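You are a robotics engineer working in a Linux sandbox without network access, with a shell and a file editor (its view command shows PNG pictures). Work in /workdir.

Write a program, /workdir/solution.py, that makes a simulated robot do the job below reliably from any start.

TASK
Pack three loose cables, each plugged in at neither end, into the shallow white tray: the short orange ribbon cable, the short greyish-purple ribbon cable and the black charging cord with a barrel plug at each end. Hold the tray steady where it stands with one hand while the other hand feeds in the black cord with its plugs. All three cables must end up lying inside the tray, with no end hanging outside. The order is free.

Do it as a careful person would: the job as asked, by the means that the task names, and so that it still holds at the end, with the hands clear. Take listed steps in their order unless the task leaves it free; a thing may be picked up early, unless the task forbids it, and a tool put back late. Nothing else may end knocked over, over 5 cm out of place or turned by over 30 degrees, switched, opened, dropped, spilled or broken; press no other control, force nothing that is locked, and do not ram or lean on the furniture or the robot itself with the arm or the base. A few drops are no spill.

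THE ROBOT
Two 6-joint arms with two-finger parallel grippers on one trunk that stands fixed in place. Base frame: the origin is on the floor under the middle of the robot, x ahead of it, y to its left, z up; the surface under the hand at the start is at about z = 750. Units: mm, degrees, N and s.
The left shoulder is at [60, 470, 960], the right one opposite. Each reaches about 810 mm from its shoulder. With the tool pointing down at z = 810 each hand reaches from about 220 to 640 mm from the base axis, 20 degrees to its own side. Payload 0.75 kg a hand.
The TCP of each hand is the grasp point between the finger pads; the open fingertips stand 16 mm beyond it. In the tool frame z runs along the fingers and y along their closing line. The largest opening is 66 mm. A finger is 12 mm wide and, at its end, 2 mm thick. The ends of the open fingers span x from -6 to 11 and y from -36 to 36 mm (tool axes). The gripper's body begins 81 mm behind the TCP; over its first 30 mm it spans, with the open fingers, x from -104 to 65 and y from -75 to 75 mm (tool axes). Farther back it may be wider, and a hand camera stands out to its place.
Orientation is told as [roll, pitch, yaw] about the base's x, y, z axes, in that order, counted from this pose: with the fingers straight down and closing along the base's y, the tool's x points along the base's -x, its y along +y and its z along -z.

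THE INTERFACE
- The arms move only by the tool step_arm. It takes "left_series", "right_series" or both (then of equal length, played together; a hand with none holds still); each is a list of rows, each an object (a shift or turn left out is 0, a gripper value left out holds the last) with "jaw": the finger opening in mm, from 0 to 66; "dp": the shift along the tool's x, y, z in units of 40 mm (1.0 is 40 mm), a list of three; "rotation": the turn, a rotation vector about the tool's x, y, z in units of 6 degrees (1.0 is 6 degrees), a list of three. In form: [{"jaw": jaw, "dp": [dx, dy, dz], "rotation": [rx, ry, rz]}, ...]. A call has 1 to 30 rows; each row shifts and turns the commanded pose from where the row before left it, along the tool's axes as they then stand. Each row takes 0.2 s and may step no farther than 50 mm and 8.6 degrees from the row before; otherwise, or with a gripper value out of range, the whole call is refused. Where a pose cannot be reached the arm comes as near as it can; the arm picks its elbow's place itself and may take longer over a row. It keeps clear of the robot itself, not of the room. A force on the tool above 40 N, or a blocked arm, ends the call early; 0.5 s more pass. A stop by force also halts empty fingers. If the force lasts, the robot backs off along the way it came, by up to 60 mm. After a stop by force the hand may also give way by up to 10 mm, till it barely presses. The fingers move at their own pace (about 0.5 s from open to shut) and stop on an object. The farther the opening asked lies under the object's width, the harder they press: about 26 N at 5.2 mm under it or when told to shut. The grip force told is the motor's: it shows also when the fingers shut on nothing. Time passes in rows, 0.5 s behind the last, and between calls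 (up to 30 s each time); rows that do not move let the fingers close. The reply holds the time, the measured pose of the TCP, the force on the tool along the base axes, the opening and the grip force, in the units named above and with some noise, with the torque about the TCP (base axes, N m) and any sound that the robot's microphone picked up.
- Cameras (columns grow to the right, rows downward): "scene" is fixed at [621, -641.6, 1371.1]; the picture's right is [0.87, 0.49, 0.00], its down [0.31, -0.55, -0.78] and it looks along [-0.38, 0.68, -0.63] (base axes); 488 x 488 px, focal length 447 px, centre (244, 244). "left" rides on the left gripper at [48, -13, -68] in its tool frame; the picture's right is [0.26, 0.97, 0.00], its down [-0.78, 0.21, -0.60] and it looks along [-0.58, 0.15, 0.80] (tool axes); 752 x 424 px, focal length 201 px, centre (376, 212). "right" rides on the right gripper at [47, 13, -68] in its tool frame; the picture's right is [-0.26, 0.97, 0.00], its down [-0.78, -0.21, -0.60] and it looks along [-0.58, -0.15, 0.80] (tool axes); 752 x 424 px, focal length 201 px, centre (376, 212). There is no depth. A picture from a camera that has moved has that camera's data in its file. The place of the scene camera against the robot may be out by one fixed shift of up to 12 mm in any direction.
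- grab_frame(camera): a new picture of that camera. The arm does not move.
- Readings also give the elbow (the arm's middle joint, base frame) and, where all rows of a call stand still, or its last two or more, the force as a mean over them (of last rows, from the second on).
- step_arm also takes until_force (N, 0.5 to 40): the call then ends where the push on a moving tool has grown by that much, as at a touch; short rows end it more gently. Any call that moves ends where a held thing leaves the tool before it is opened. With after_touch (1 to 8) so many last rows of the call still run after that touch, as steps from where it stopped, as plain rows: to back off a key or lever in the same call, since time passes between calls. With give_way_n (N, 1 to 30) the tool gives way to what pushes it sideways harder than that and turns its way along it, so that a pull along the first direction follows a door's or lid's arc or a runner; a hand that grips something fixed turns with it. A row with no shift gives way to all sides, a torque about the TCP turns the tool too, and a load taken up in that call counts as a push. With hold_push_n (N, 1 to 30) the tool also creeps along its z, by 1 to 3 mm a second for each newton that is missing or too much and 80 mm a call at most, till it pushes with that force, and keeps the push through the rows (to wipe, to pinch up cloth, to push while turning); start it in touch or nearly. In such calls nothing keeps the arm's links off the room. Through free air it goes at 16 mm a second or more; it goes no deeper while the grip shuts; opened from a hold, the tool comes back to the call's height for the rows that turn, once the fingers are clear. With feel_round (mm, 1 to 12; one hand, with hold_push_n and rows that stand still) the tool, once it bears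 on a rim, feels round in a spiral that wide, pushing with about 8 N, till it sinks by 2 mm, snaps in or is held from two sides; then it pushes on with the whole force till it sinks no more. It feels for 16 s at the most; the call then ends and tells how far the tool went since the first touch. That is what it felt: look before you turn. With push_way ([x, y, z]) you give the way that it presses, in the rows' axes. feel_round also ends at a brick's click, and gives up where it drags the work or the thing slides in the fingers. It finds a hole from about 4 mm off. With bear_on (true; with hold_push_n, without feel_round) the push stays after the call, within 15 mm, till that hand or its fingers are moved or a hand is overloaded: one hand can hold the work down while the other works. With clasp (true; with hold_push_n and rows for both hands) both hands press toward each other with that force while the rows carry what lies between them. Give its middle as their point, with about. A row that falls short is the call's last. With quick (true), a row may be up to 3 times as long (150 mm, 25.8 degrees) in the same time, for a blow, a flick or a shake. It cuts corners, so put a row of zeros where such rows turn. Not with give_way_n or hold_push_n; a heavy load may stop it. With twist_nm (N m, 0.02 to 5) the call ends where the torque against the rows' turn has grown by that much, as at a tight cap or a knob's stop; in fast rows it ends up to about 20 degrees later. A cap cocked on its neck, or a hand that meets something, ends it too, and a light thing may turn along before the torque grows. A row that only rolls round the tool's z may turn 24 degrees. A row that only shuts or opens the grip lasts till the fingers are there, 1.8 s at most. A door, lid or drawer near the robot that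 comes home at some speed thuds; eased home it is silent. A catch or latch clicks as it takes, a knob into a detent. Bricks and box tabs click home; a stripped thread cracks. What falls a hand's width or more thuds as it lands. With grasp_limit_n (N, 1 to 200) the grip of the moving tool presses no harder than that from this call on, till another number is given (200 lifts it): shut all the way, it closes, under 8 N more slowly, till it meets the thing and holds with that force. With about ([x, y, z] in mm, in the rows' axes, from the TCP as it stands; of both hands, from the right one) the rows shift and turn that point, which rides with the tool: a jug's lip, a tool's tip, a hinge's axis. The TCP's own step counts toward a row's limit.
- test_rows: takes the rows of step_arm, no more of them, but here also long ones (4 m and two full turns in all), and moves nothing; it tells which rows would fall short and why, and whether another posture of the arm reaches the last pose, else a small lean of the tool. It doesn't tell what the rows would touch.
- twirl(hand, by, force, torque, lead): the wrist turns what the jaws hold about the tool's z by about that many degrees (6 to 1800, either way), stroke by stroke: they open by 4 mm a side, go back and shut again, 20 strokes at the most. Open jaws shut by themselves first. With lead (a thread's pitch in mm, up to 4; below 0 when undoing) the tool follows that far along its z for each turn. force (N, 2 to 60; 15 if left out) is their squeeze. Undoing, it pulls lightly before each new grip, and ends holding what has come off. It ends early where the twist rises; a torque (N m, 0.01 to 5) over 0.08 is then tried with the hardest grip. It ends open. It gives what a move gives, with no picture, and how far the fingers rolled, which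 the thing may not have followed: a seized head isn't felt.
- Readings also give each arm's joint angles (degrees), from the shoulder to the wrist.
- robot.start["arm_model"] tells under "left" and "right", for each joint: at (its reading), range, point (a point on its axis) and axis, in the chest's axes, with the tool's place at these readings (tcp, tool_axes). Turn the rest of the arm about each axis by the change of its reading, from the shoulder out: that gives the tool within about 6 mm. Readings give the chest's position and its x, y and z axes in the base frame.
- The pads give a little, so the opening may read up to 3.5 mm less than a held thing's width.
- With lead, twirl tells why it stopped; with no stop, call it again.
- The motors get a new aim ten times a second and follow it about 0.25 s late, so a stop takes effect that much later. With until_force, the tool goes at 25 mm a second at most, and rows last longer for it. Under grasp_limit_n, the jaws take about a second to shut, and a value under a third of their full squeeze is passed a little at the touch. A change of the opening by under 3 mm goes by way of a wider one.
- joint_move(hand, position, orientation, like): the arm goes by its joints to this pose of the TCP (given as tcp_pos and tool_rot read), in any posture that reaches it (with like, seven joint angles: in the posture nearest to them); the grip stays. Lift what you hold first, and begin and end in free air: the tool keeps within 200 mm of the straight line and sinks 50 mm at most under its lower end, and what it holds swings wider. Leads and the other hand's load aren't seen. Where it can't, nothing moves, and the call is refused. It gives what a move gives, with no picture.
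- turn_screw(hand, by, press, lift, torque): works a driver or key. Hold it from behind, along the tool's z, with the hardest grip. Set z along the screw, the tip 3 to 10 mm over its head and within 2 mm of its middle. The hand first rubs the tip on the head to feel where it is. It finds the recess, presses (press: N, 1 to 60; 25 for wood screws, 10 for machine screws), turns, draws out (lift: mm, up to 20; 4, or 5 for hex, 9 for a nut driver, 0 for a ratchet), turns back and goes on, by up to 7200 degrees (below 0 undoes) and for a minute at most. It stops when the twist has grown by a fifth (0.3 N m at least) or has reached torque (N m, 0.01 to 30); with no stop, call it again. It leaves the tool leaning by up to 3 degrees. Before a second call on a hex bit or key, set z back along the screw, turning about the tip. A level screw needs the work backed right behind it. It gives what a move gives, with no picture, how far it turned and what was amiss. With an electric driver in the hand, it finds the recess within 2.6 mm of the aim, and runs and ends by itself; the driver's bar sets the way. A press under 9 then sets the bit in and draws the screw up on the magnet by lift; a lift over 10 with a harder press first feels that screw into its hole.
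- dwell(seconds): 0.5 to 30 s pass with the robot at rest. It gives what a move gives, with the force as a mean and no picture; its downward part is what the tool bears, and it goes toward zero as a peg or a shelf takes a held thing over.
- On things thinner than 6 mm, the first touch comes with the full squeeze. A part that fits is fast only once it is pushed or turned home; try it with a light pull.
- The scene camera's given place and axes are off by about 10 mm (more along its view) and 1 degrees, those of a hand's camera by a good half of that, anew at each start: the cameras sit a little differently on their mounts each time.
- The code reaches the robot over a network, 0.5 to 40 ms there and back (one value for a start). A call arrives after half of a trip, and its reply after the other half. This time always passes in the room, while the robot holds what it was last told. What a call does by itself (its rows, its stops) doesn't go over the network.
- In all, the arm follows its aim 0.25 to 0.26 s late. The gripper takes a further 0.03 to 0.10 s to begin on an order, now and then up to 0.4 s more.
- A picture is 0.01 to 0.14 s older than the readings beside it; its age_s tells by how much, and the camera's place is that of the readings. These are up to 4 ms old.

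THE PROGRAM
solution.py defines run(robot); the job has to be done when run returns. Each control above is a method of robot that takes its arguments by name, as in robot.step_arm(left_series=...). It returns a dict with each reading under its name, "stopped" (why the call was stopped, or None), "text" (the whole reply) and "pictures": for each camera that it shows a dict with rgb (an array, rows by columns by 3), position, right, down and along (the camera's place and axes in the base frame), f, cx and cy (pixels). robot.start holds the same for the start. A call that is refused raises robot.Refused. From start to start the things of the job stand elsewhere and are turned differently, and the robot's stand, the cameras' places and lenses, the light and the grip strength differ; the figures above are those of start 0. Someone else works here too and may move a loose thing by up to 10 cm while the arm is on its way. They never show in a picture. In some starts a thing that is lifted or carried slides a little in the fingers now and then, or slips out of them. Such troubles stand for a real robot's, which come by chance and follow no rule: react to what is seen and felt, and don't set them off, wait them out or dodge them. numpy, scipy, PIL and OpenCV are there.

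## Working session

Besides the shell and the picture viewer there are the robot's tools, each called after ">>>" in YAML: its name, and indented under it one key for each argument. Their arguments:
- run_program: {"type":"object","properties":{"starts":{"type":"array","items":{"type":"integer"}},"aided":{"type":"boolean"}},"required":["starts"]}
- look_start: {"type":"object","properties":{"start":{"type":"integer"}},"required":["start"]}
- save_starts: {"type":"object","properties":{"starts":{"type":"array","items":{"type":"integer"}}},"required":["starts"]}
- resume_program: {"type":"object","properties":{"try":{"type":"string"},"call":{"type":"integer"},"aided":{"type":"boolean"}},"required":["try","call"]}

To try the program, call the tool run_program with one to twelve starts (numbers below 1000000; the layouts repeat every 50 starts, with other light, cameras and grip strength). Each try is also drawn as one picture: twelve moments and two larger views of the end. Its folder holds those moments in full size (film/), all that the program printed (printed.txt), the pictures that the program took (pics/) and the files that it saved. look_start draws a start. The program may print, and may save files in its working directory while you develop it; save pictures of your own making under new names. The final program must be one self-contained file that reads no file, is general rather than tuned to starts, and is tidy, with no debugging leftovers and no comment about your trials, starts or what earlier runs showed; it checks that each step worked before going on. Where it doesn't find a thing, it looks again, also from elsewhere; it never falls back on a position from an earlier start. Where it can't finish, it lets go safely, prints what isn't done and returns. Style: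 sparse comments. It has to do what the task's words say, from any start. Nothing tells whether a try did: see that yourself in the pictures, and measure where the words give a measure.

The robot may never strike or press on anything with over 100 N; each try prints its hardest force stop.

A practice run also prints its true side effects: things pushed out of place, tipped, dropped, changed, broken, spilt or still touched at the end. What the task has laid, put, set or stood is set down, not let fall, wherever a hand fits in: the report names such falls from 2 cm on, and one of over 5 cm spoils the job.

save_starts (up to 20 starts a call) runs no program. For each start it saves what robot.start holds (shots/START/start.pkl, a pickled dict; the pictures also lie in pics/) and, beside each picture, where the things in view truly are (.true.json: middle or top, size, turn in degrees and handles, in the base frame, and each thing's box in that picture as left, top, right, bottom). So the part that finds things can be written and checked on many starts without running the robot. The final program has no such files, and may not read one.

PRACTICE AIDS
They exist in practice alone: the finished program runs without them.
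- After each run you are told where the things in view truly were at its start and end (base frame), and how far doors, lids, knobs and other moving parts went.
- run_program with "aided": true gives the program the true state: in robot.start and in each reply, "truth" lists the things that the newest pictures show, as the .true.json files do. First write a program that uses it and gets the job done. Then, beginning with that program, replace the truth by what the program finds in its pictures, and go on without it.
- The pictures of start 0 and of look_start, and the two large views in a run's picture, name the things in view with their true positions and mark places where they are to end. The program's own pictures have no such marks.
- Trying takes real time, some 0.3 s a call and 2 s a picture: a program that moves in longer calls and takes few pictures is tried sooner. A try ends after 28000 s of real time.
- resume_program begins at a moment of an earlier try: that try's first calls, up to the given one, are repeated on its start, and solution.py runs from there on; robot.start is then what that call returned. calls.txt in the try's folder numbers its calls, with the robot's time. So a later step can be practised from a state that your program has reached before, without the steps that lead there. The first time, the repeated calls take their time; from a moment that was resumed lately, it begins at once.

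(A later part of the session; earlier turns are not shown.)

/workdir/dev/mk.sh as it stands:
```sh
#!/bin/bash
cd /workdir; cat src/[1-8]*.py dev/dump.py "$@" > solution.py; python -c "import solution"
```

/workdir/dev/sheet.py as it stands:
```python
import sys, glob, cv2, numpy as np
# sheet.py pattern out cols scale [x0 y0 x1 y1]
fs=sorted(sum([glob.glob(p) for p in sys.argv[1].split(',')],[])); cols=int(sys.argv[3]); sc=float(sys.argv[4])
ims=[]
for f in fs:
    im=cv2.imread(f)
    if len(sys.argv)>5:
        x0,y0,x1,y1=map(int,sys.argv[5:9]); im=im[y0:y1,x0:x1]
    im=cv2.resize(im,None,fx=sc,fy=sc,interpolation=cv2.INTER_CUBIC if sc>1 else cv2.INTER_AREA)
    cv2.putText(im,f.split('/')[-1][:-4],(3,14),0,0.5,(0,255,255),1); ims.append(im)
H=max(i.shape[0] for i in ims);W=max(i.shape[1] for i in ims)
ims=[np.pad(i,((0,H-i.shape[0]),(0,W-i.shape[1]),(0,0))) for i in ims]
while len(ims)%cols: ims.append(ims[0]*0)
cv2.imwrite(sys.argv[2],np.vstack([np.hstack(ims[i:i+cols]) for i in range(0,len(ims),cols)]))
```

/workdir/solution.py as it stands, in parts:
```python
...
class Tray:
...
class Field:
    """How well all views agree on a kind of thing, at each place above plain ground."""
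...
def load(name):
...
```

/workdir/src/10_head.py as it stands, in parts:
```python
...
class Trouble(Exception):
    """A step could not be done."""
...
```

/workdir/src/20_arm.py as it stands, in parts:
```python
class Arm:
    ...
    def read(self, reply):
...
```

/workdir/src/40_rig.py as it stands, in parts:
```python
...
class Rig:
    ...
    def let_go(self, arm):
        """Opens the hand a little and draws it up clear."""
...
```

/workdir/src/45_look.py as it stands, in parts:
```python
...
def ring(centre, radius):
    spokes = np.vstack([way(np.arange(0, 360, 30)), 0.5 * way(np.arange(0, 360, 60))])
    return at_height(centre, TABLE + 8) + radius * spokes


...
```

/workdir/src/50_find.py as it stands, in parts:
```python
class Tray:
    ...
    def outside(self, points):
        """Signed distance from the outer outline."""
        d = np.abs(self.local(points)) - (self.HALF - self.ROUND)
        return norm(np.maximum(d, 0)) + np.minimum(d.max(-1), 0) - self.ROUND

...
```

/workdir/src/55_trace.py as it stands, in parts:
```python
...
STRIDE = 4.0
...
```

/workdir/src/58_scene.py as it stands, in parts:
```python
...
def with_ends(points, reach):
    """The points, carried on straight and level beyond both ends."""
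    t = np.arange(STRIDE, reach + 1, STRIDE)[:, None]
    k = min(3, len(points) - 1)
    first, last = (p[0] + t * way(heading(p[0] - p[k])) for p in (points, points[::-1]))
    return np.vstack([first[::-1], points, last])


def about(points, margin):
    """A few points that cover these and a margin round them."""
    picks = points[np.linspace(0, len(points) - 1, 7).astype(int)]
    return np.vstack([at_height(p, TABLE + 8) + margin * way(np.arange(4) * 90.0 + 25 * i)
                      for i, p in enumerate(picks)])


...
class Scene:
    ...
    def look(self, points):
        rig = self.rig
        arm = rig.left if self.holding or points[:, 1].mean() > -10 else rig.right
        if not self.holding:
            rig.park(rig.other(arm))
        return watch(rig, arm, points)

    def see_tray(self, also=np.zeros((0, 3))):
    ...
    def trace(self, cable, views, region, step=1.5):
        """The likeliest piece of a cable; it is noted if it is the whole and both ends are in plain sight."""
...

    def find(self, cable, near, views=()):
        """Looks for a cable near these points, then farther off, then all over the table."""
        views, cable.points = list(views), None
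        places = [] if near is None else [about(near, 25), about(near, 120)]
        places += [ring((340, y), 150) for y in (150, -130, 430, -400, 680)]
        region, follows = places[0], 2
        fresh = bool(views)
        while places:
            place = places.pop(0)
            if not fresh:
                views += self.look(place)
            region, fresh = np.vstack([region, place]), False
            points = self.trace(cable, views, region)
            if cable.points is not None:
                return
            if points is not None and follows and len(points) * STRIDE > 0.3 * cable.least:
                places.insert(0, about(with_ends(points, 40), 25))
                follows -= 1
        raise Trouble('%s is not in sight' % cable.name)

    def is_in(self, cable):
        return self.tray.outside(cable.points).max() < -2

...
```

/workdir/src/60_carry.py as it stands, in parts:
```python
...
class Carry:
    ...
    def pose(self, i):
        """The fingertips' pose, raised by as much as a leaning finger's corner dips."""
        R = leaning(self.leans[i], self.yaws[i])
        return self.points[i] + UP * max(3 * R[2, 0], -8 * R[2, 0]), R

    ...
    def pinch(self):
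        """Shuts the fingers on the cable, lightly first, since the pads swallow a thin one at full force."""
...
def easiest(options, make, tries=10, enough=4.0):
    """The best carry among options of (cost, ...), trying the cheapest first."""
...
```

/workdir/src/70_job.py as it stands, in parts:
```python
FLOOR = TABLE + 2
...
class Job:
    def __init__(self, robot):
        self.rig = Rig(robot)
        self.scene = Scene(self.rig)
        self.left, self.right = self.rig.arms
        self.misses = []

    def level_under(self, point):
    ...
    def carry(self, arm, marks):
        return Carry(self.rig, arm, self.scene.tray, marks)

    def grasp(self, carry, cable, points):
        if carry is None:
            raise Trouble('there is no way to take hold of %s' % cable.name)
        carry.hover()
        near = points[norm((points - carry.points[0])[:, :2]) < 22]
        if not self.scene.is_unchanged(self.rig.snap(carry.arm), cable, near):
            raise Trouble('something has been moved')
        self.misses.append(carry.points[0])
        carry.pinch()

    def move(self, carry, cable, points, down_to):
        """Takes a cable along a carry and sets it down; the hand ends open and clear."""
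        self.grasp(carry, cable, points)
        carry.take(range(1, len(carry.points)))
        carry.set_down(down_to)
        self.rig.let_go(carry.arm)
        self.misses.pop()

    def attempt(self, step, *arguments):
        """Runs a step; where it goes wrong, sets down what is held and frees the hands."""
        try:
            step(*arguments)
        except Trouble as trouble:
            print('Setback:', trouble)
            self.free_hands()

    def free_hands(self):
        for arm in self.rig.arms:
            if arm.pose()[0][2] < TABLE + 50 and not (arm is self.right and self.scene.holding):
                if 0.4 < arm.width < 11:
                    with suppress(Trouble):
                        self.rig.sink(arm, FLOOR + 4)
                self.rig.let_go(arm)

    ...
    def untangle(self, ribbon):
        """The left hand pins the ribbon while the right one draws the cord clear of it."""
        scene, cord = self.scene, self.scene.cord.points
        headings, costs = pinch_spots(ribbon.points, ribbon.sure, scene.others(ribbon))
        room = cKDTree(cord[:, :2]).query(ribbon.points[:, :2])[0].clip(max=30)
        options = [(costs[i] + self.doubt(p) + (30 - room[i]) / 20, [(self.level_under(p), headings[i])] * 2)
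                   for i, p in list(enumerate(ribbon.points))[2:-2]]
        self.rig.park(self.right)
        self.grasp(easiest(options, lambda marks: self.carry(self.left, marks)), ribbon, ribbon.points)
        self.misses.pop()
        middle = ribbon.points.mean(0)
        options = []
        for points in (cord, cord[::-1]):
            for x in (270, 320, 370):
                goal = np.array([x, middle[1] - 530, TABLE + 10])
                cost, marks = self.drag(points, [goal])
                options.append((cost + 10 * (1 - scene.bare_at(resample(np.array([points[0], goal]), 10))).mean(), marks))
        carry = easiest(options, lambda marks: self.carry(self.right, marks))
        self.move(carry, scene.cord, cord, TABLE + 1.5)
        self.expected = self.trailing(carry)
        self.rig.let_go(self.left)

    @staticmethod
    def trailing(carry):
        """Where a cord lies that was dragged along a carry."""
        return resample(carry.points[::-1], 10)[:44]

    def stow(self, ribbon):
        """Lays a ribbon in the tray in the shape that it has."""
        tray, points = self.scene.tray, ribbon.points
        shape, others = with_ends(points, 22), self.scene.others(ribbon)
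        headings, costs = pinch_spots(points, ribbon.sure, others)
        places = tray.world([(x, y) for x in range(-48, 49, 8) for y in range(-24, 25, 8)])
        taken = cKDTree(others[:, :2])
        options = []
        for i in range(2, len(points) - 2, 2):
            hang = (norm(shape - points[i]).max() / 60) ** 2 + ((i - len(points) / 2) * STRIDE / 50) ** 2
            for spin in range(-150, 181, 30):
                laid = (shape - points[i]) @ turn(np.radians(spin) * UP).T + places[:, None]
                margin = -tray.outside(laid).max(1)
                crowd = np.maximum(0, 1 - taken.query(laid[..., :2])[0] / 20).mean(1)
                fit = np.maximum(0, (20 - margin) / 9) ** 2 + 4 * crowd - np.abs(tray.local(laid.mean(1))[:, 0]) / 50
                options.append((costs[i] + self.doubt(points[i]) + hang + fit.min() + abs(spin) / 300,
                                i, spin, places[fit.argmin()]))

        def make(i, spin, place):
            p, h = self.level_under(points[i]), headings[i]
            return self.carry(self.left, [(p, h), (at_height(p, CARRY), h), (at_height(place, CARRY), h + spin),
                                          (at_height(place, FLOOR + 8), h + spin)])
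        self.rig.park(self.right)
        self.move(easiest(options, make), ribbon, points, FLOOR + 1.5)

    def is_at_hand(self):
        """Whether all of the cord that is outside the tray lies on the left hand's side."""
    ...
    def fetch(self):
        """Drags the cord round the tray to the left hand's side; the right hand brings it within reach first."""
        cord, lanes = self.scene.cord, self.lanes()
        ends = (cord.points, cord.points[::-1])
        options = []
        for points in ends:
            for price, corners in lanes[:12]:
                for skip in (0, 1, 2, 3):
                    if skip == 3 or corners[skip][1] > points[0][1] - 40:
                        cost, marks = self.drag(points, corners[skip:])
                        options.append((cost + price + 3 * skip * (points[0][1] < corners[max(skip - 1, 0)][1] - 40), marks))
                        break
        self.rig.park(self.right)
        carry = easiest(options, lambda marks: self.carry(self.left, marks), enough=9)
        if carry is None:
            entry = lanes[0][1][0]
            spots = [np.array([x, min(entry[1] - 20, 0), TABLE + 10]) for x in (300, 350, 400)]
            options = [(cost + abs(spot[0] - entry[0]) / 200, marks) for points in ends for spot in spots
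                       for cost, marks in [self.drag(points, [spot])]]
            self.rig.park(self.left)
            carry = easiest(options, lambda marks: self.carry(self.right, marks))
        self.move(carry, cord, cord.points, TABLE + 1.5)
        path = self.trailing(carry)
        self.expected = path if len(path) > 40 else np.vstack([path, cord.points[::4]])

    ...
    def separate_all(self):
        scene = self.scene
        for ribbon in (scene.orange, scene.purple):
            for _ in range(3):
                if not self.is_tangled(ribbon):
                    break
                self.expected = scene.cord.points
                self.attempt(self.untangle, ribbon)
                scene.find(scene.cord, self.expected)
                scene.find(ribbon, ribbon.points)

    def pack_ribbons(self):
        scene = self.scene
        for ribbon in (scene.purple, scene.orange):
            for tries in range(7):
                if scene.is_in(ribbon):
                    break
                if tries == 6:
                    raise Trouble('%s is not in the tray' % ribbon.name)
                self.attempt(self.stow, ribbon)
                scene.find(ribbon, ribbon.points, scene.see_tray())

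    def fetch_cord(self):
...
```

View /workdir/v/s.png

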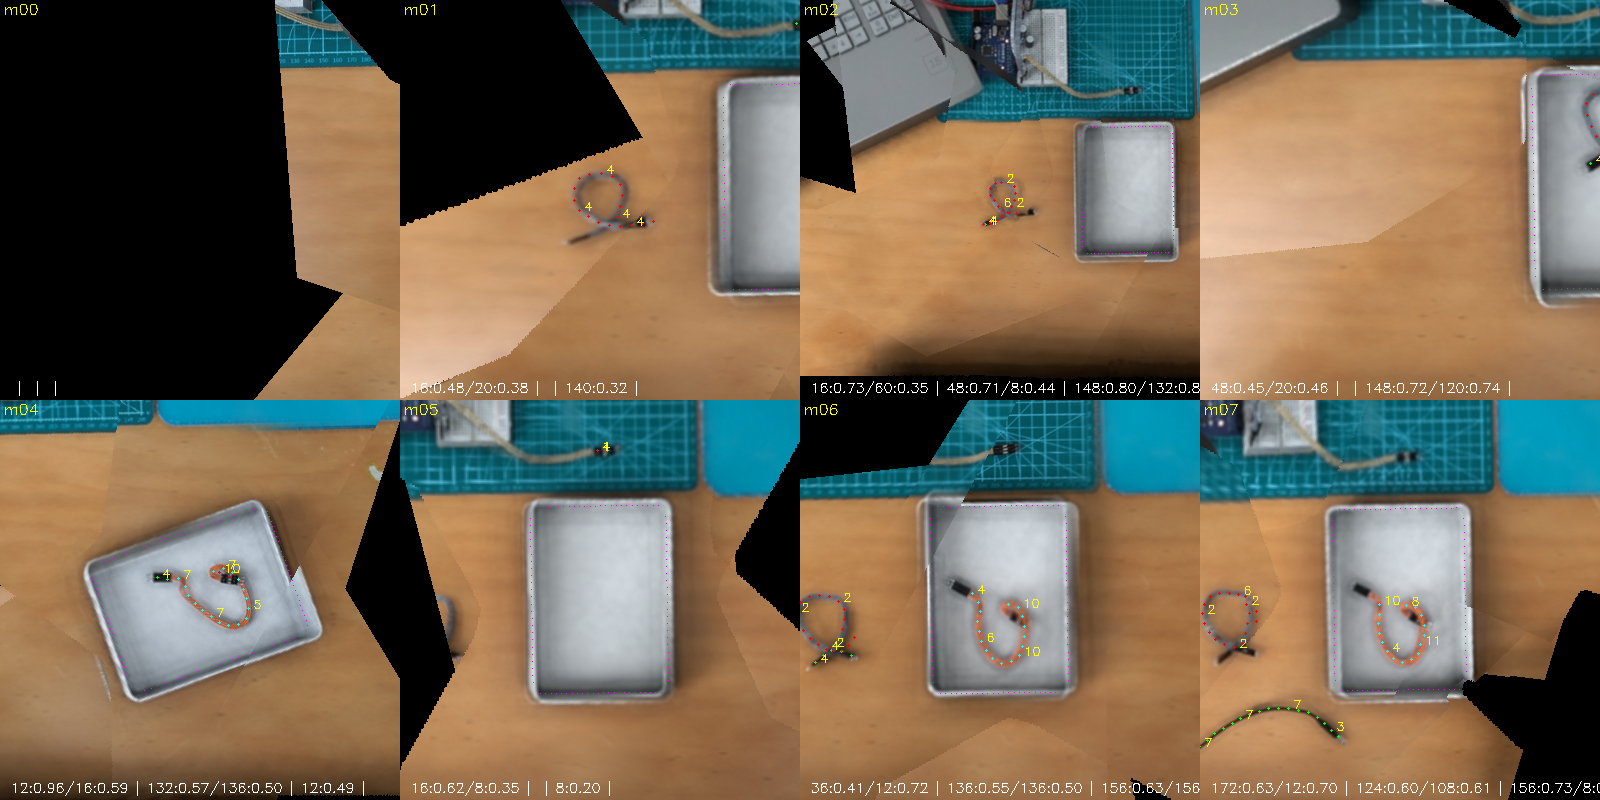

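```bash
cd /workdir; python - <<'E'
s=open('src/58_scene.py').read()
i=s.index('    def find(self'); j=s.index('    def is_in(')
s=s[:i]+'''    def find(self, cable, near):
        """Looks for a cable near these points, then farther off, then all over the table."""
        places = [] if near is None else [about(near, 25), about(near, 120)]
        places += [ring((340, y), 150) for y in (150, -130, 430, -400, 680)]
        cable.points, views, region, follows = None, [], places[0], 2
        while places:
            place = places.pop(0)
            views += self.see_tray() if self.tray.outside(place).max() < 25 else self.look(place)
            region = np.vstack([region, place])
            points = self.trace(cable, views, region)
            if cable.points is not None:
                return
            if points is not None and follows and len(points) * STRIDE > 0.3 * cable.least:
                places.insert(0, about(with_ends(points, 40), 25))
                follows -= 1
        raise Trouble('%s is not in sight' % cable.name)

'''+s[j:]
open('src/58_scene.py','w').write(s)
s=open('src/70_job.py').read()
s=s.replace('''            step(*arguments)
        except Trouble as trouble:
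            print('Setback:', trouble)
            self.free_hands()
''','''            return step(*arguments)
        except Trouble as trouble:
            print('Setback:', trouble)
            self.free_hands()

    def shift(self, step, cable, *arguments):
        """Attempts a step that moves a cable, then looks where that has got to."""
        self.last_hand = None
        expected = self.attempt(step, *arguments)
        if expected is None:
            expected = cable.points
            if self.last_hand is not None:
                expected = np.vstack([expected, self.last_hand.pose()[0]])
            self.scene.see_tray()
        self.scene.find(cable, expected)
''')
s=s.replace('''        carry.pinch()

''','''        carry.pinch()
        self.last_hand = carry.arm

''')
s=s.replace("        self.misses = []\n","        self.misses, self.last_hand = [], None\n")
s=s.replace('''        self.expected = self.trailing(carry)
        self.rig.let_go(self.left)
''','''        self.rig.let_go(self.left)
        return self.trailing(carry)
''')
s=s.replace('''        self.move(easiest(options, make), ribbon, points, FLOOR + 1.5)
''','''        self.move(easiest(options, make), ribbon, points, FLOOR + 1.5)
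        return ring(tray.centre, 40)
''')
s=s.replace('''        self.expected = path if len(path) > 40 else''','''        return path if len(path) > 40 else''')
s=s.replace('''                self.expected = scene.cord.points
                self.attempt(self.untangle, ribbon)
                scene.find(scene.cord, self.expected)
''','''                self.shift(self.untangle, scene.cord, ribbon)
''')
s=s.replace('''                self.attempt(self.stow, ribbon)
                scene.find(ribbon, ribbon.points, scene.see_tray())
''','''                self.shift(self.stow, ribbon, ribbon)
''')
s=s.replace('''            self.expected = scene.cord.points
            self.attempt(self.fetch)
            scene.find(scene.cord, self.expected)
''','''            self.shift(self.fetch, scene.cord)
''')
open('src/70_job.py','w').write(s)
E
dev/mk.sh
```

```text
(no output)
```

>>> run_program:
  starts: [0,28]
  aided: true

```text
start 0: the program ran to its end; ended at 621 s after 262 calls; force stops 0; side effects: none; picture: runs/014_start0/film.png
truly, at the start (base frame, mm): rainbow jumper ribbon middle [347.0, -19.0, 753.0]; cube tray middle [331.0, 127.0, 760.0], turned -70.0 degrees; purple jumper ribbon middle [369.0, 387.0, 754.0]; barrel plug middle [439.0, -182.0, 753.0], turned 162.0 degrees; barrel plug middle [397.0, -354.0, 753.0], turned -45.0 degrees; rainbow ribbon connector middle [360.0, -29.0, 753.0], turned -91.0 degrees; white ribbon connector middle [496.0, 233.0, 753.0], turned -85.0 degrees; white jumper ribbon middle [498.0, 308.0, 771.0]; purple ribbon connector middle [353.0, 357.0, 754.0], turned -90.0 degrees; spare power lead middle [437.0, -263.0, 753.0]; rainbow ribbon plug middle [360.0, 23.0, 751.0], turned -129.0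 degrees; navy ribbon plug middle [503.0, 361.0, 768.0], turned -89.0 degrees; violet ribbon plug middle [510.0, 356.0, 768.0], turned -89.0 degrees; white ribbon plug middle [521.0, 359.0, 768.0], turned -89.0 degrees; purple ribbon plug middle [353.0, 413.0, 754.0], turned 180.0 degrees; wired breadboard middle [541.0, 338.0, 756.0], turned -89.0 degrees
truly, at the end (base frame, mm): rainbow jumper ribbon middle [310.0, 152.0, 757.0]; cube tray middle [332.0, 126.0, 760.0], turned -70.0 degrees; purple jumper ribbon middle [314.0, 104.0, 760.0]; barrel plug middle [311.0, 129.0, 763.0], turned -89.0 degrees; barrel plug middle [328.0, 128.0, 761.0], turned -66.0 degrees; navy ribbon plug middle [503.0, 361.0, 768.0], turned -89.0 degrees; white jumper ribbon middle [498.0, 308.0, 771.0]; white ribbon plug middle [521.0, 359.0, 768.0], turned -89.0 degrees; short capacitor middle [542.0, 353.0, 768.0], turned -89.0 degrees; grey jumper wire middle [564.0, 378.0, 792.0]; medium capacitor middle [552.0, 360.0, 769.0], turned -89.0 degrees; wired breadboard middle [541.0, 338.0, 756.0], turned -89.0 degrees; controller board middle [546.0, 392.0, 760.0], turned 91.0 degrees; navy jumper ribbon middle [580.0, 359.0, 792.0]; white ribbon connector middle [496.0, 233.0, 753.0], turned -85.0 degrees; tall capacitor middle [579.0, 354.0, 774.0], turned -89.0 degrees
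truly, parts that move: laptop space key slides from 0 (shut) to 1 (open) mm: -0 at the start, -0 to -0 on the way, -0 at the end; laptop shift key slides from 0 (shut) to 1 (open) mm: -0 at the start, -0 to -0 on the way, -0 at the end; laptop enter key slides from 0 (shut) to 1 (open) mm: -0 at the start, -0 to -0 on the way, -0 at the end; laptop backspace key slides from 0 (shut) to 1 (open) mm: -0 at the start, -0 to -0 on the way, -0 at the end; laptop lid turns from 0 (shut) to 130 (open) degrees: 106 at the start, 106 to 106 on the way, 106 at the end; laptop left key slides from 0 (shut) to 1 (open) mm: -0 at the start, -0 to -0 on the way, -0 at the end; laptop altgr key slides from 0 (shut) to 1 (open) mm: -0 at the start, -0 to -0 on the way, -0 at the end; laptop slash key slides from 0 (shut) to 1 (open) mm: -0 at the start, -0 to -0 on the way, -0 at the end
== stage separate_all call 0 t 0
1 purple left cost 0.0 [386.7 396.8 750. ] [346.6 106.7 760. ] yaw 316 346 [0. 0.] [0. 0.]
21 orange left cost 0.3 [333.1 -11.  750. ] [307.  168.5 760. ] yaw -130 -190 [0. 7.] [0. 0.]
== stage pack_ribbons call 47 t 119.7
48 black  right cost 0.0 [ 445.8 -185.4  750. ] [300.  -12.9 760. ] yaw 168 130 [0. 0.] [0. 0.]
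75 black  left cost 8.3 [302.5 -17.4 750. ] [330.  645.4 762. ] yaw 316 270 [0. 0.] [0. 0.]
== stage fetch_cord call 101 t 237.2
== stage hold_tray call 116 t 277.7
m04 black  0..107/108 out 433 tray [330.6 127.6] 110
133 black  left cost 6.5 [267.5 264.6 750. ] [343.6 144.4 764. ] yaw 107 -218 [7. 0.] [-7.  0.]
== stage hold_tray call 152 t 366.9
m05 black  0..64/108 out 205 tray [331.7 128.4] 110
163 black  left cost 0.2 [334.5 409.8 750. ] [306.2 123.4 764. ] yaw 292 461 [0. 0.] [0. 7.]
== stage hold_tray call 180 t 431.2
m06 black  32..75/92 out 47 tray [331.3 127.9] 110
186 black  left cost 0.6 [307.8 245.4 751.5] [327.2 152.3 764. ] yaw 47 -123 [0. 0.] [ 0. 14.]
Setback: the fingers shut on nothing
m07 black  48..90/111 out 48 tray [331.3 127.9] 109
202 black  left cost 0.5 [300.7 239.4 754.5] [327.2 152.  764. ] yaw 53 -117 [0. 0.] [ 0. 14.]
== stage hold_tray call 218 t 511.9
m08 black  65..76/77 out 13 tray [331.  127.7] 109
226 black  left cost 1.8 [401.8 129.6 765.6] [353.1 112.4 764. ] yaw 110 110 [0. 7.] [0. 7.]
== stage hold_tray call 243 t 568.6
m09 no stray tray [332.  127.8] 109
== stage feed_cord call 250 t 583.5
== stage unhold call 253 t 590.9
m10 black  0..4/5 out 138 tray [331.9 126.1] 110

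start 28: the program ran to its end; ended at 616 s after 237 calls; force stops 0; side effects: white ribbon end was pushed out of place; picture: runs/014_start28/film.png
truly, at the start (base frame, mm): rainbow jumper ribbon middle [348.0, 33.0, 755.0]; cube tray middle [380.0, 288.0, 760.0], turned 1.0 degrees; purple jumper ribbon middle [369.0, 437.0, 754.0]; barrel plug middle [425.0, -98.0, 753.0], turned -19.0 degrees; barrel plug middle [303.0, -181.0, 753.0], turned -117.0 degrees; rainbow ribbon connector middle [360.0, 21.0, 751.0], turned -91.0 degrees; spare power lead middle [314.0, -63.0, 753.0]; rainbow ribbon plug middle [360.0, 73.0, 751.0], turned 179.0 degrees; white jumper ribbon middle [498.0, 358.0, 771.0]; purple ribbon connector middle [353.0, 407.0, 754.0], turned -90.0 degrees; white ribbon connector middle [496.0, 283.0, 753.0], turned -85.0 degrees; mini screwdriver middle [560.0, 81.0, 756.0], turned -106.0 degrees; purple ribbon plug middle [353.0, 463.0, 754.0], turned 180.0 degrees; short capacitor middle [542.0, 403.0, 768.0], turned -89.0 degrees; near silicone mat middle [568.0, 63.0, 752.0], turned -88.0 degrees; wired breadboard middle [541.0, 388.0, 756.0], turned -89.0 degrees
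truly, at the end (base frame, mm): rainbow jumper ribbon middle [329.0, 266.0, 759.0]; cube tray middle [374.0, 284.0, 760.0], turned 0.0 degrees; purple jumper ribbon middle [420.0, 294.0, 758.0]; barrel plug middle [435.0, 266.0, 767.0], turned -32.0 degrees; barrel plug middle [380.0, 295.0, 757.0], turned 41.0 degrees; rainbow ribbon plug middle [336.0, 308.0, 755.0], turned -174.0 degrees; spare power lead middle [375.0, 284.0, 762.0]; purple ribbon connector middle [389.0, 293.0, 758.0], turned -150.0 degrees; purple ribbon plug middle [427.0, 323.0, 758.0], turned 131.0 degrees; rainbow ribbon connector middle [342.0, 255.0, 755.0], turned -87.0 degrees; navy ribbon plug middle [492.0, 349.0, 768.0], turned -70.0 degrees; white jumper ribbon middle [491.0, 299.0, 772.0]; white ribbon plug middle [510.0, 353.0, 768.0], turned -70.0 degrees; short capacitor middle [532.0, 354.0, 768.0], turned -70.0 degrees; medium capacitor middle [539.0, 364.0, 769.0], turned -70.0 degrees; navy jumper ribbon middle [565.0, 375.0, 792.0]
truly, parts that move: laptop space key slides from 0 (shut) to 1 (open) mm: -0 at the start, -0 to -0 on the way, -0 at the end; laptop shift key slides from 0 (shut) to 1 (open) mm: -0 at the start, -0 to -0 on the way, -0 at the end; laptop caps key slides from 0 (shut) to 1 (open) mm: -0 at the start, -0 to -0 on the way, -0 at the end; laptop tab key slides from 0 (shut) to 1 (open) mm: -0 at the start, -0 to -0 on the way, -0 at the end; laptop enter key slides from 0 (shut) to 1 (open) mm: -0 at the start, -0 to -0 on the way, -0 at the end; laptop n key slides from 0 (shut) to 1 (open) mm: -0 at the start, -0 to -0 on the way, -0 at the end; laptop b key slides from 0 (shut) to 1 (open) mm: -0 at the start, -0 to -0 on the way, -0 at the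 end; laptop alt key slides from 0 (shut) to 1 (open) mm: -0 at the start, -0 to -0 on the way, -0 at the end
== stage separate_all call 0 t 0
1 purple left cost 0.0 [391.1 422.9 750. ] [413.7 259.7 760. ] yaw 50 -10 [0. 0.] [0. 0.]
22 orange left cost 0.0 [338.7  42.  750. ] [341.5 282.4 760. ] yaw -144 -144 [0. 0.] [0. 0.]
== stage pack_ribbons call 42 t 116.4
42 black  left cost 8.5 [ 417.9 -102.7  750. ] [330.  803.3 762. ] yaw 156 270 [-21.  21.] [0. 0.]
== stage fetch_cord call 70 t 183.3
== stage hold_tray call 85 t 221.4
m03 black  0..107/108 out 462 tray [380.8 283.6] 1
111 black  left cost 4.4 [300.5 417.2 750. ] [395.3 299.  764. ] yaw 47 -223 [0. 0.] [-21.   0.]
== stage hold_tray call 132 t 357.3
m04 black  0..62/105 out 217 tray [380.7 283.5] 1
143 black  left cost 1.0 [370.  547.9 750. ] [390.8 259.5 764. ] yaw 130 -157 [0. 0.] [14. 14.]
== stage hold_tray call 160 t 432.4
m05 black  0..17/62 out 33 tray [379.5 283.4] 0
174 black  left cost 1.7 [446.6 369.6 750. ] [370.1 275.9 764. ] yaw 164 489 [-7. -7.] [0. 7.]
== stage hold_tray call 194 t 513.1
m06 black  0..4/5 out 44 tray [380.2 283.4] 1
200 black  left cost 0.0 [498.4 282.5 750. ] [405.6 281.6 764. ] yaw 83 -87 [0. 0.] [0. 0.]
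== stage hold_tray call 219 t 564.0
m07 no stray tray [379.6 283.2] 0
== stage feed_cord call 225 t 574.7
== stage unhold call 228 t 585.1
m08 no stray tray [375.6 279.2] 0
```

```bash
cd /workdir; python dev/sheet.py 'runs/014_start0/m0[3-9].png,runs/014_start0/m10.png,runs/014_start28/m0[3-8].png' v/s.png 5 0.9
```

```text
(no output)
```

View /workdir/v/s.png

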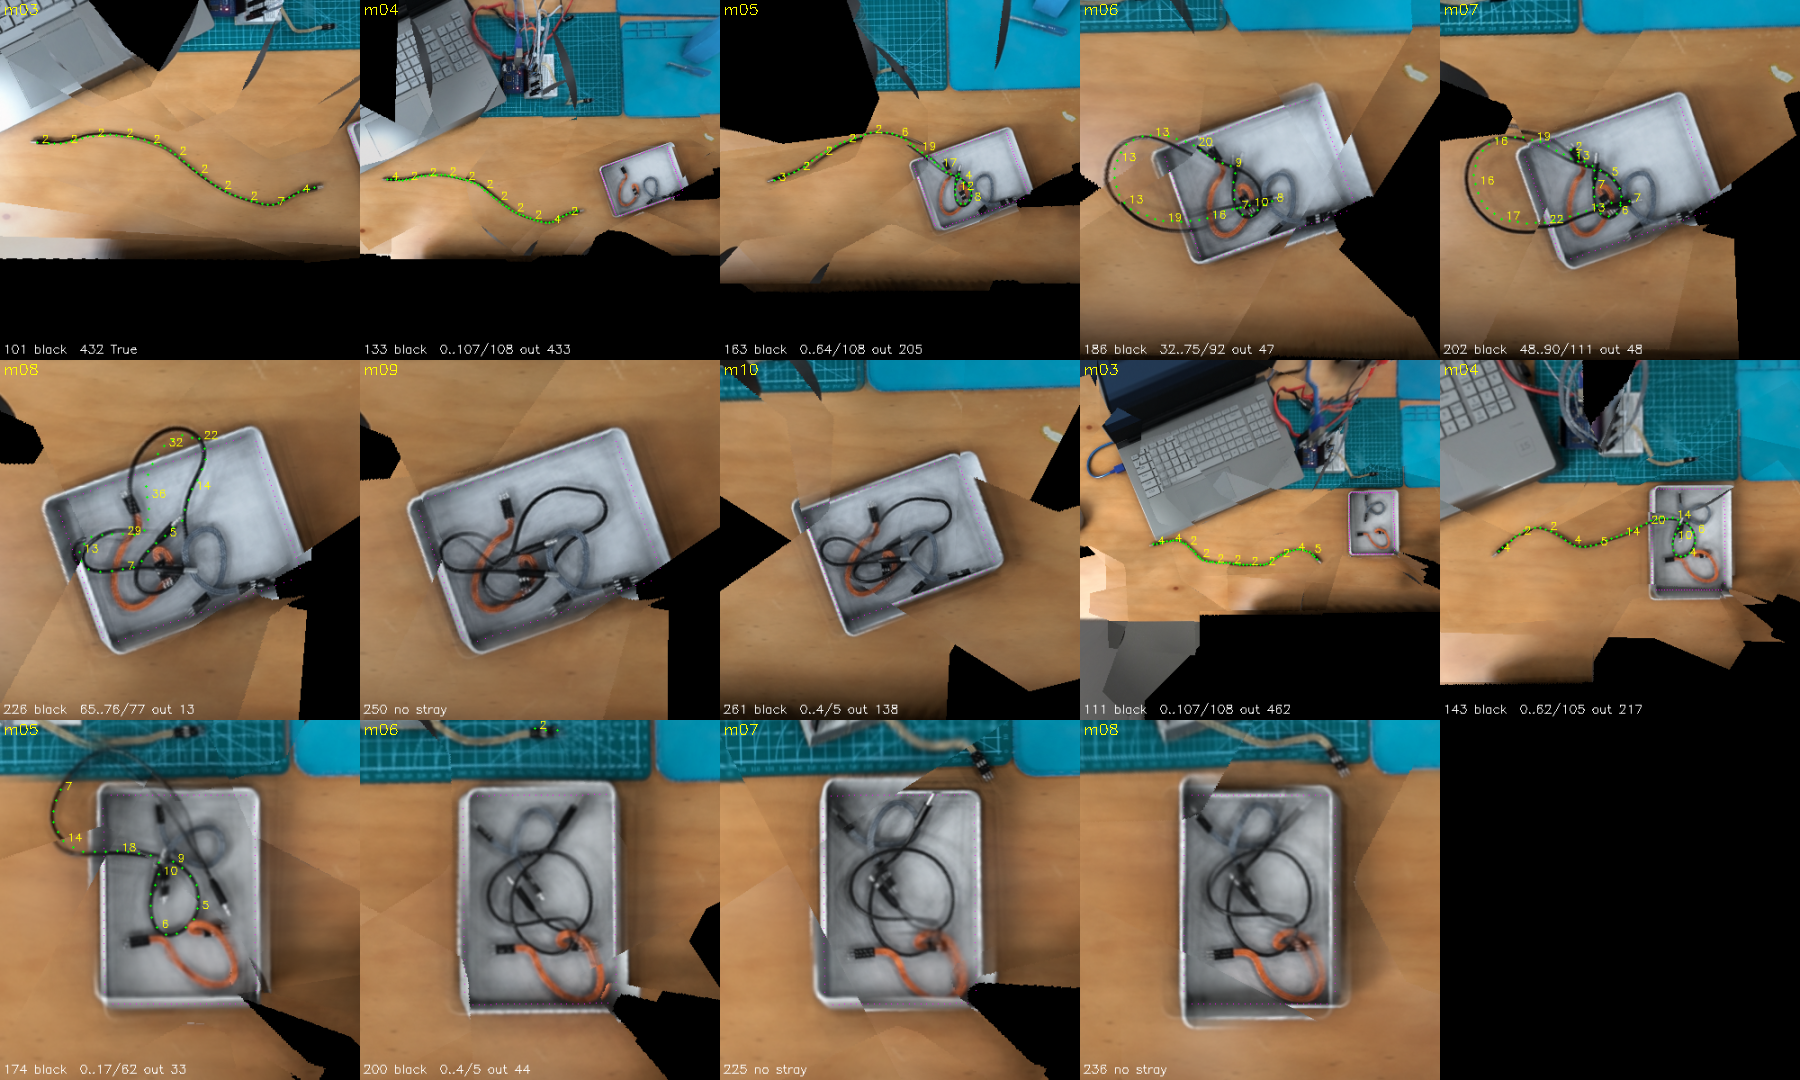

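```bash
cd /workdir
grep -h "limit_n': [48]" runs/014_start*/moves.txt | cut -c1-170; awk '$1>=186 && $1<=197' runs/014_start0/moves.txt | cut -c1-150; python - <<'E'
exec(open("solution.py").read())
rig,V,D=load('runs/014_start0/v03.pkl')
ims=[]
for v in V[:4]:
    im=v.rgb[...,::-1].astype(np.uint8).copy()
    cs,_=cv2.findContours((~v.free).astype(np.uint8),cv2.RETR_LIST,cv2.CHAIN_APPROX_NONE); cv2.drawContours(im,cs,-1,(0,255,0),1)
    cv2.putText(im,str(v.jaw),(10,20),0,0.6,(0,0,255),2); ims.append(im)
cv2.imwrite('v/s.png',np.vstack([np.hstack(ims[:2]),np.hstack(ims[2:])]))
E
```

```text
7 l 5 goal [386.7 396.8 749.5] err [-1.7 -0.5 -0.2] F [-3.9  0.2  4.7] w 0.9 {'grasp_limit_n': 4} 
31 l 5 goal [333.1 -10.7 746.2] err [ 1.7 -2.8  5.7] F [ 0.4  4.  12.4] w 18.5 {'grasp_limit_n': 4} 
56 r 5 goal [ 445.8 -185.4  749.5] err [1.4 0.8 0.4] F [ 0.1  0.1 10.4] w 5.6 {'grasp_limit_n': 4} 
81 l 5 goal [302.5 -17.4 752.5] err [-3.1 -0.7 -2.3] F [-0.6  0.6  6.4] w 5.7 {'grasp_limit_n': 4} 
115 r 5 goal [295.1  63.  767.6] err [-0.1  2.2  0. ] F [-3.9 -5.   5.7] w 2.6 {'grasp_limit_n': 8} 
141 l 5 goal [267.8 264.6 749.5] err [ 1.5 -0.1  1.2] F [ 1.3  4.5 13.3] w 5.5 {'grasp_limit_n': 4} 
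169 l 5 goal [334.5 409.8 752.5] err [-2.  -0.9 -2.6] F [-1.3  0.   3.9] w 5.6 {'grasp_limit_n': 4} 
192 l 5 goal [307.8 245.4 751.1] err [ 0.3  1.3 -1.6] F [ 1.8 -2.5  8.1] w 0.1 {'grasp_limit_n': 4} 
209 l 5 goal [300.7 239.4 754. ] err [-0.2 -1.4  0.1] F [-1.2  0.2  6.4] w 2.1 {'grasp_limit_n': 4} 
234 l 5 goal [401.8 129.9 764.3] err [-0.2 -2.4  0.7] F [-1.7 -0.7  3.4] w 1.8 {'grasp_limit_n': 4} 
9 l 5 goal [391.1 422.9 747.1] err [-1.3  0.3  2.4] F [-3.1  1.3 18.2] w 13.0 {'grasp_limit_n': 4} 
28 l 5 goal [338.7  42.  750.2] err [ 1.2  1.9 -1.1] F [-1.4  0.4  8. ] w 8.1 {'grasp_limit_n': 4} 
49 l 5 goal [ 417.  -101.8  752.1] err [ 1.7 -0.8 -0.7] F [-3.   4.3  4.4] w 5.9 {'grasp_limit_n': 4} 
121 l 5 goal [300.5 417.2 749.6] err [1.  0.3 0.1] F [ 0.2  1.9 18.9] w 12.8 {'grasp_limit_n': 4} 
150 l 5 goal [370.  547.9 749.5] err [ 0.7 -2.   0.7] F [ 1.5  1.3 10.5] w 14.7 {'grasp_limit_n': 4} 
183 l 5 goal [446.3 369.3 747. ] err [ 2.2 -2.5  3.3] F [-10.1   2.1   8.2] w 1.8 {'grasp_limit_n': 4} 
209 l 5 goal [498.4 282.5 746.2] err [0.8 0.  5. ] F [-2.   0.3 14. ] w 7.3 {'grasp_limit_n': 4} 
187 l 14 goal [307.8 245.4 805. ] err [ 0.2  0.3 -1.4] F [10.1 -9.9 -4.2] w 17.0  
189 l 6 goal [307.8 245.4 765.5] err [-0.2  1.   0.7] F [ 2.5 -2.5  6.3] w 17.0  
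190 l 5 goal [307.8 245.4 754. ] err [-0.2  1.   0.1] F [ 0.9 -1.4  5. ] w 17.0  
191 l 3 goal [307.8 245.4 751.1] err [-0.1  1.4 -1.2] F [-1.3 -0.5  5.7] w 17.0  
192 l 5 goal [307.8 245.4 751.1] err [ 0.3  1.3 -1.6] F [ 1.8 -2.5  8.1] w 0.1 {'grasp_limit_n': 4} 
193 l 3 goal [307.8 245.4 751.1] err [ 0.3  1.3 -1.5] F [ 0.9 -0.9  6.9] w 8.5  
194 l 5 goal [307.8 245.4 767.1] err [ 1.   1.4 -0. ] F [  0.1  -0.8 -10.3] w 8.5  
195 l 6 goal [307.8 245.4 818. ] err [1.5 1.5 0.5] F [ -0.6   1.8 -10.3] w 8.5  
196 l 13 goal [320.7 223.9 821.2] err [-0.5 -3.   3.1] F [ 9.2 -4.2 -3.1] w 0.2  
```

View /workdir/v/s.png

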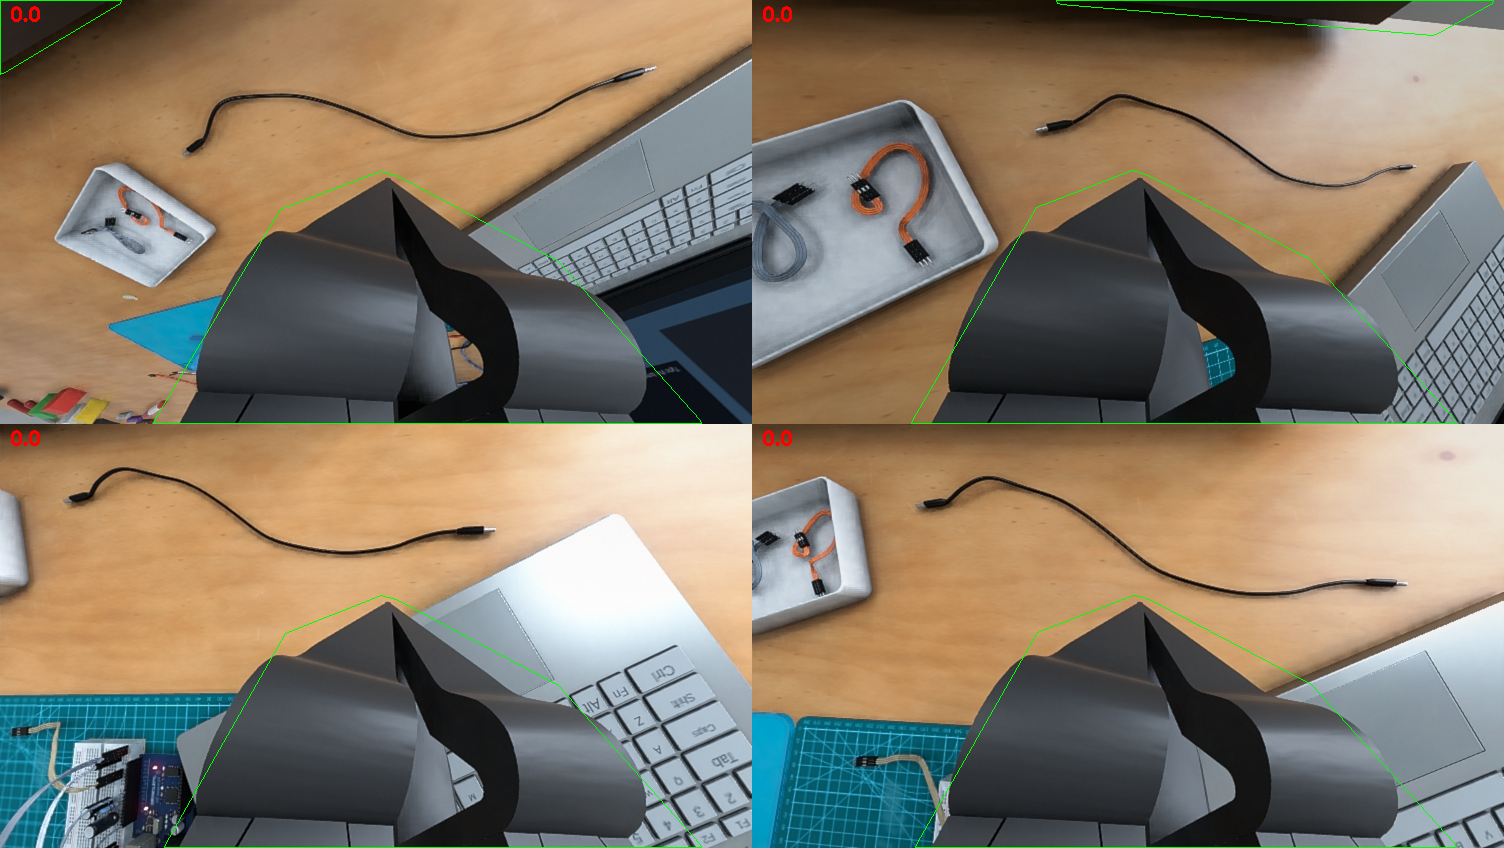

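```bash
cd /workdir; python - <<'E'
import re
T={int(l.split()[0]):float(l.split()[1]) for l in open('runs/014_start0/calls.txt')}
rows={int(l.split()[0]):int(l.split()[2]) for l in open('runs/014_start0/moves.txt')}
mot=sum(r*.2+.5 for r in rows.values()); print('motion',mot,'total',max(T.values()))
print([(k,round(T[k]-T[k-1]-(rows.get(k,0)*.2+.5))) for k in T if k>1 and T[k]-T[k-1]-(rows.get(k,0)*.2+.5)>3])
E
ls -l --time-style=full-iso runs/014_start0/stage* | cut -c30-; python - <<'E'
exec(open("solution.py").read())
ims=[]
for f in ('runs/014_start28/v05.pkl','runs/014_start0/v08.pkl'):
    rig,V,D=load(f); tray=Tray(*D['tray'])
    F=Field(V,darkness,tray.centre[:2]-150,tray.centre[:2]+150,tray)
    a=(F.value.max(0)*255).astype(np.uint8); h=cv2.applyColorMap((F.value.argmax(0)*14).astype(np.uint8),cv2.COLORMAP_JET)*(a[...,None]/255.)
    ims.append(cv2.resize(np.hstack([np.dstack([a]*3).transpose(1,0,2)[::-1,::-1],h.transpose(1,0,2)[::-1,::-1]]).astype(np.uint8),None,fx=2,fy=2))
    print([ (v.eye-tray.centre).round() for v in V])
cv2.imwrite('v/s.png',np.hstack(ims))
E
```

```text
motion 502.40000000000003 total 621.4
[(22, 10), (31, 5), (45, 6), (74, 10), (83, 6), (84, 6), (102, 4), (104, 6), (110, 4), (119, 6), (128, 3), (134, 9), (143, 6), (144, 6), (155, 6), (164, 6), (171, 6), (200, 6), (203, 12), (211, 6), (219, 6), (224, 6), (227, 10), (248, 6), (251, 3), (255, 6)]
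36 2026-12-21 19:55:49.559267632 +0000 runs/014_start0/stage_0_separate_all.pkl
15 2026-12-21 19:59:59.108798593 +0000 runs/014_start0/stage_101_fetch_cord.pkl
14 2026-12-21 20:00:40.352352524 +0000 runs/014_start0/stage_116_hold_tray.pkl
14 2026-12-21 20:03:04.446219007 +0000 runs/014_start0/stage_152_hold_tray.pkl
14 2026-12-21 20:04:29.171284670 +0000 runs/014_start0/stage_180_hold_tray.pkl
14 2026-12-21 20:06:55.124812930 +0000 runs/014_start0/stage_218_hold_tray.pkl
14 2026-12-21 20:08:36.944816440 +0000 runs/014_start0/stage_243_hold_tray.pkl
14 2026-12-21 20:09:11.029547713 +0000 runs/014_start0/stage_250_feed_cord.pkl
11 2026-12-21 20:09:23.200230088 +0000 runs/014_start0/stage_253_unhold.pkl
17 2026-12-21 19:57:41.335478351 +0000 runs/014_start0/stage_47_pack_ribbons.pkl
[array([ 50.,  77., 188.]), array([-146.,  -19.,  221.]), array([ 64., -52., 196.]), array([163., 150., 178.]), array([ 68., -60., 176.]), array([  5.,  31., 176.])]
[array([ -8., 113., 165.]), array([ 30., -35., 198.]), array([-119.,  -85.,  206.])]
```

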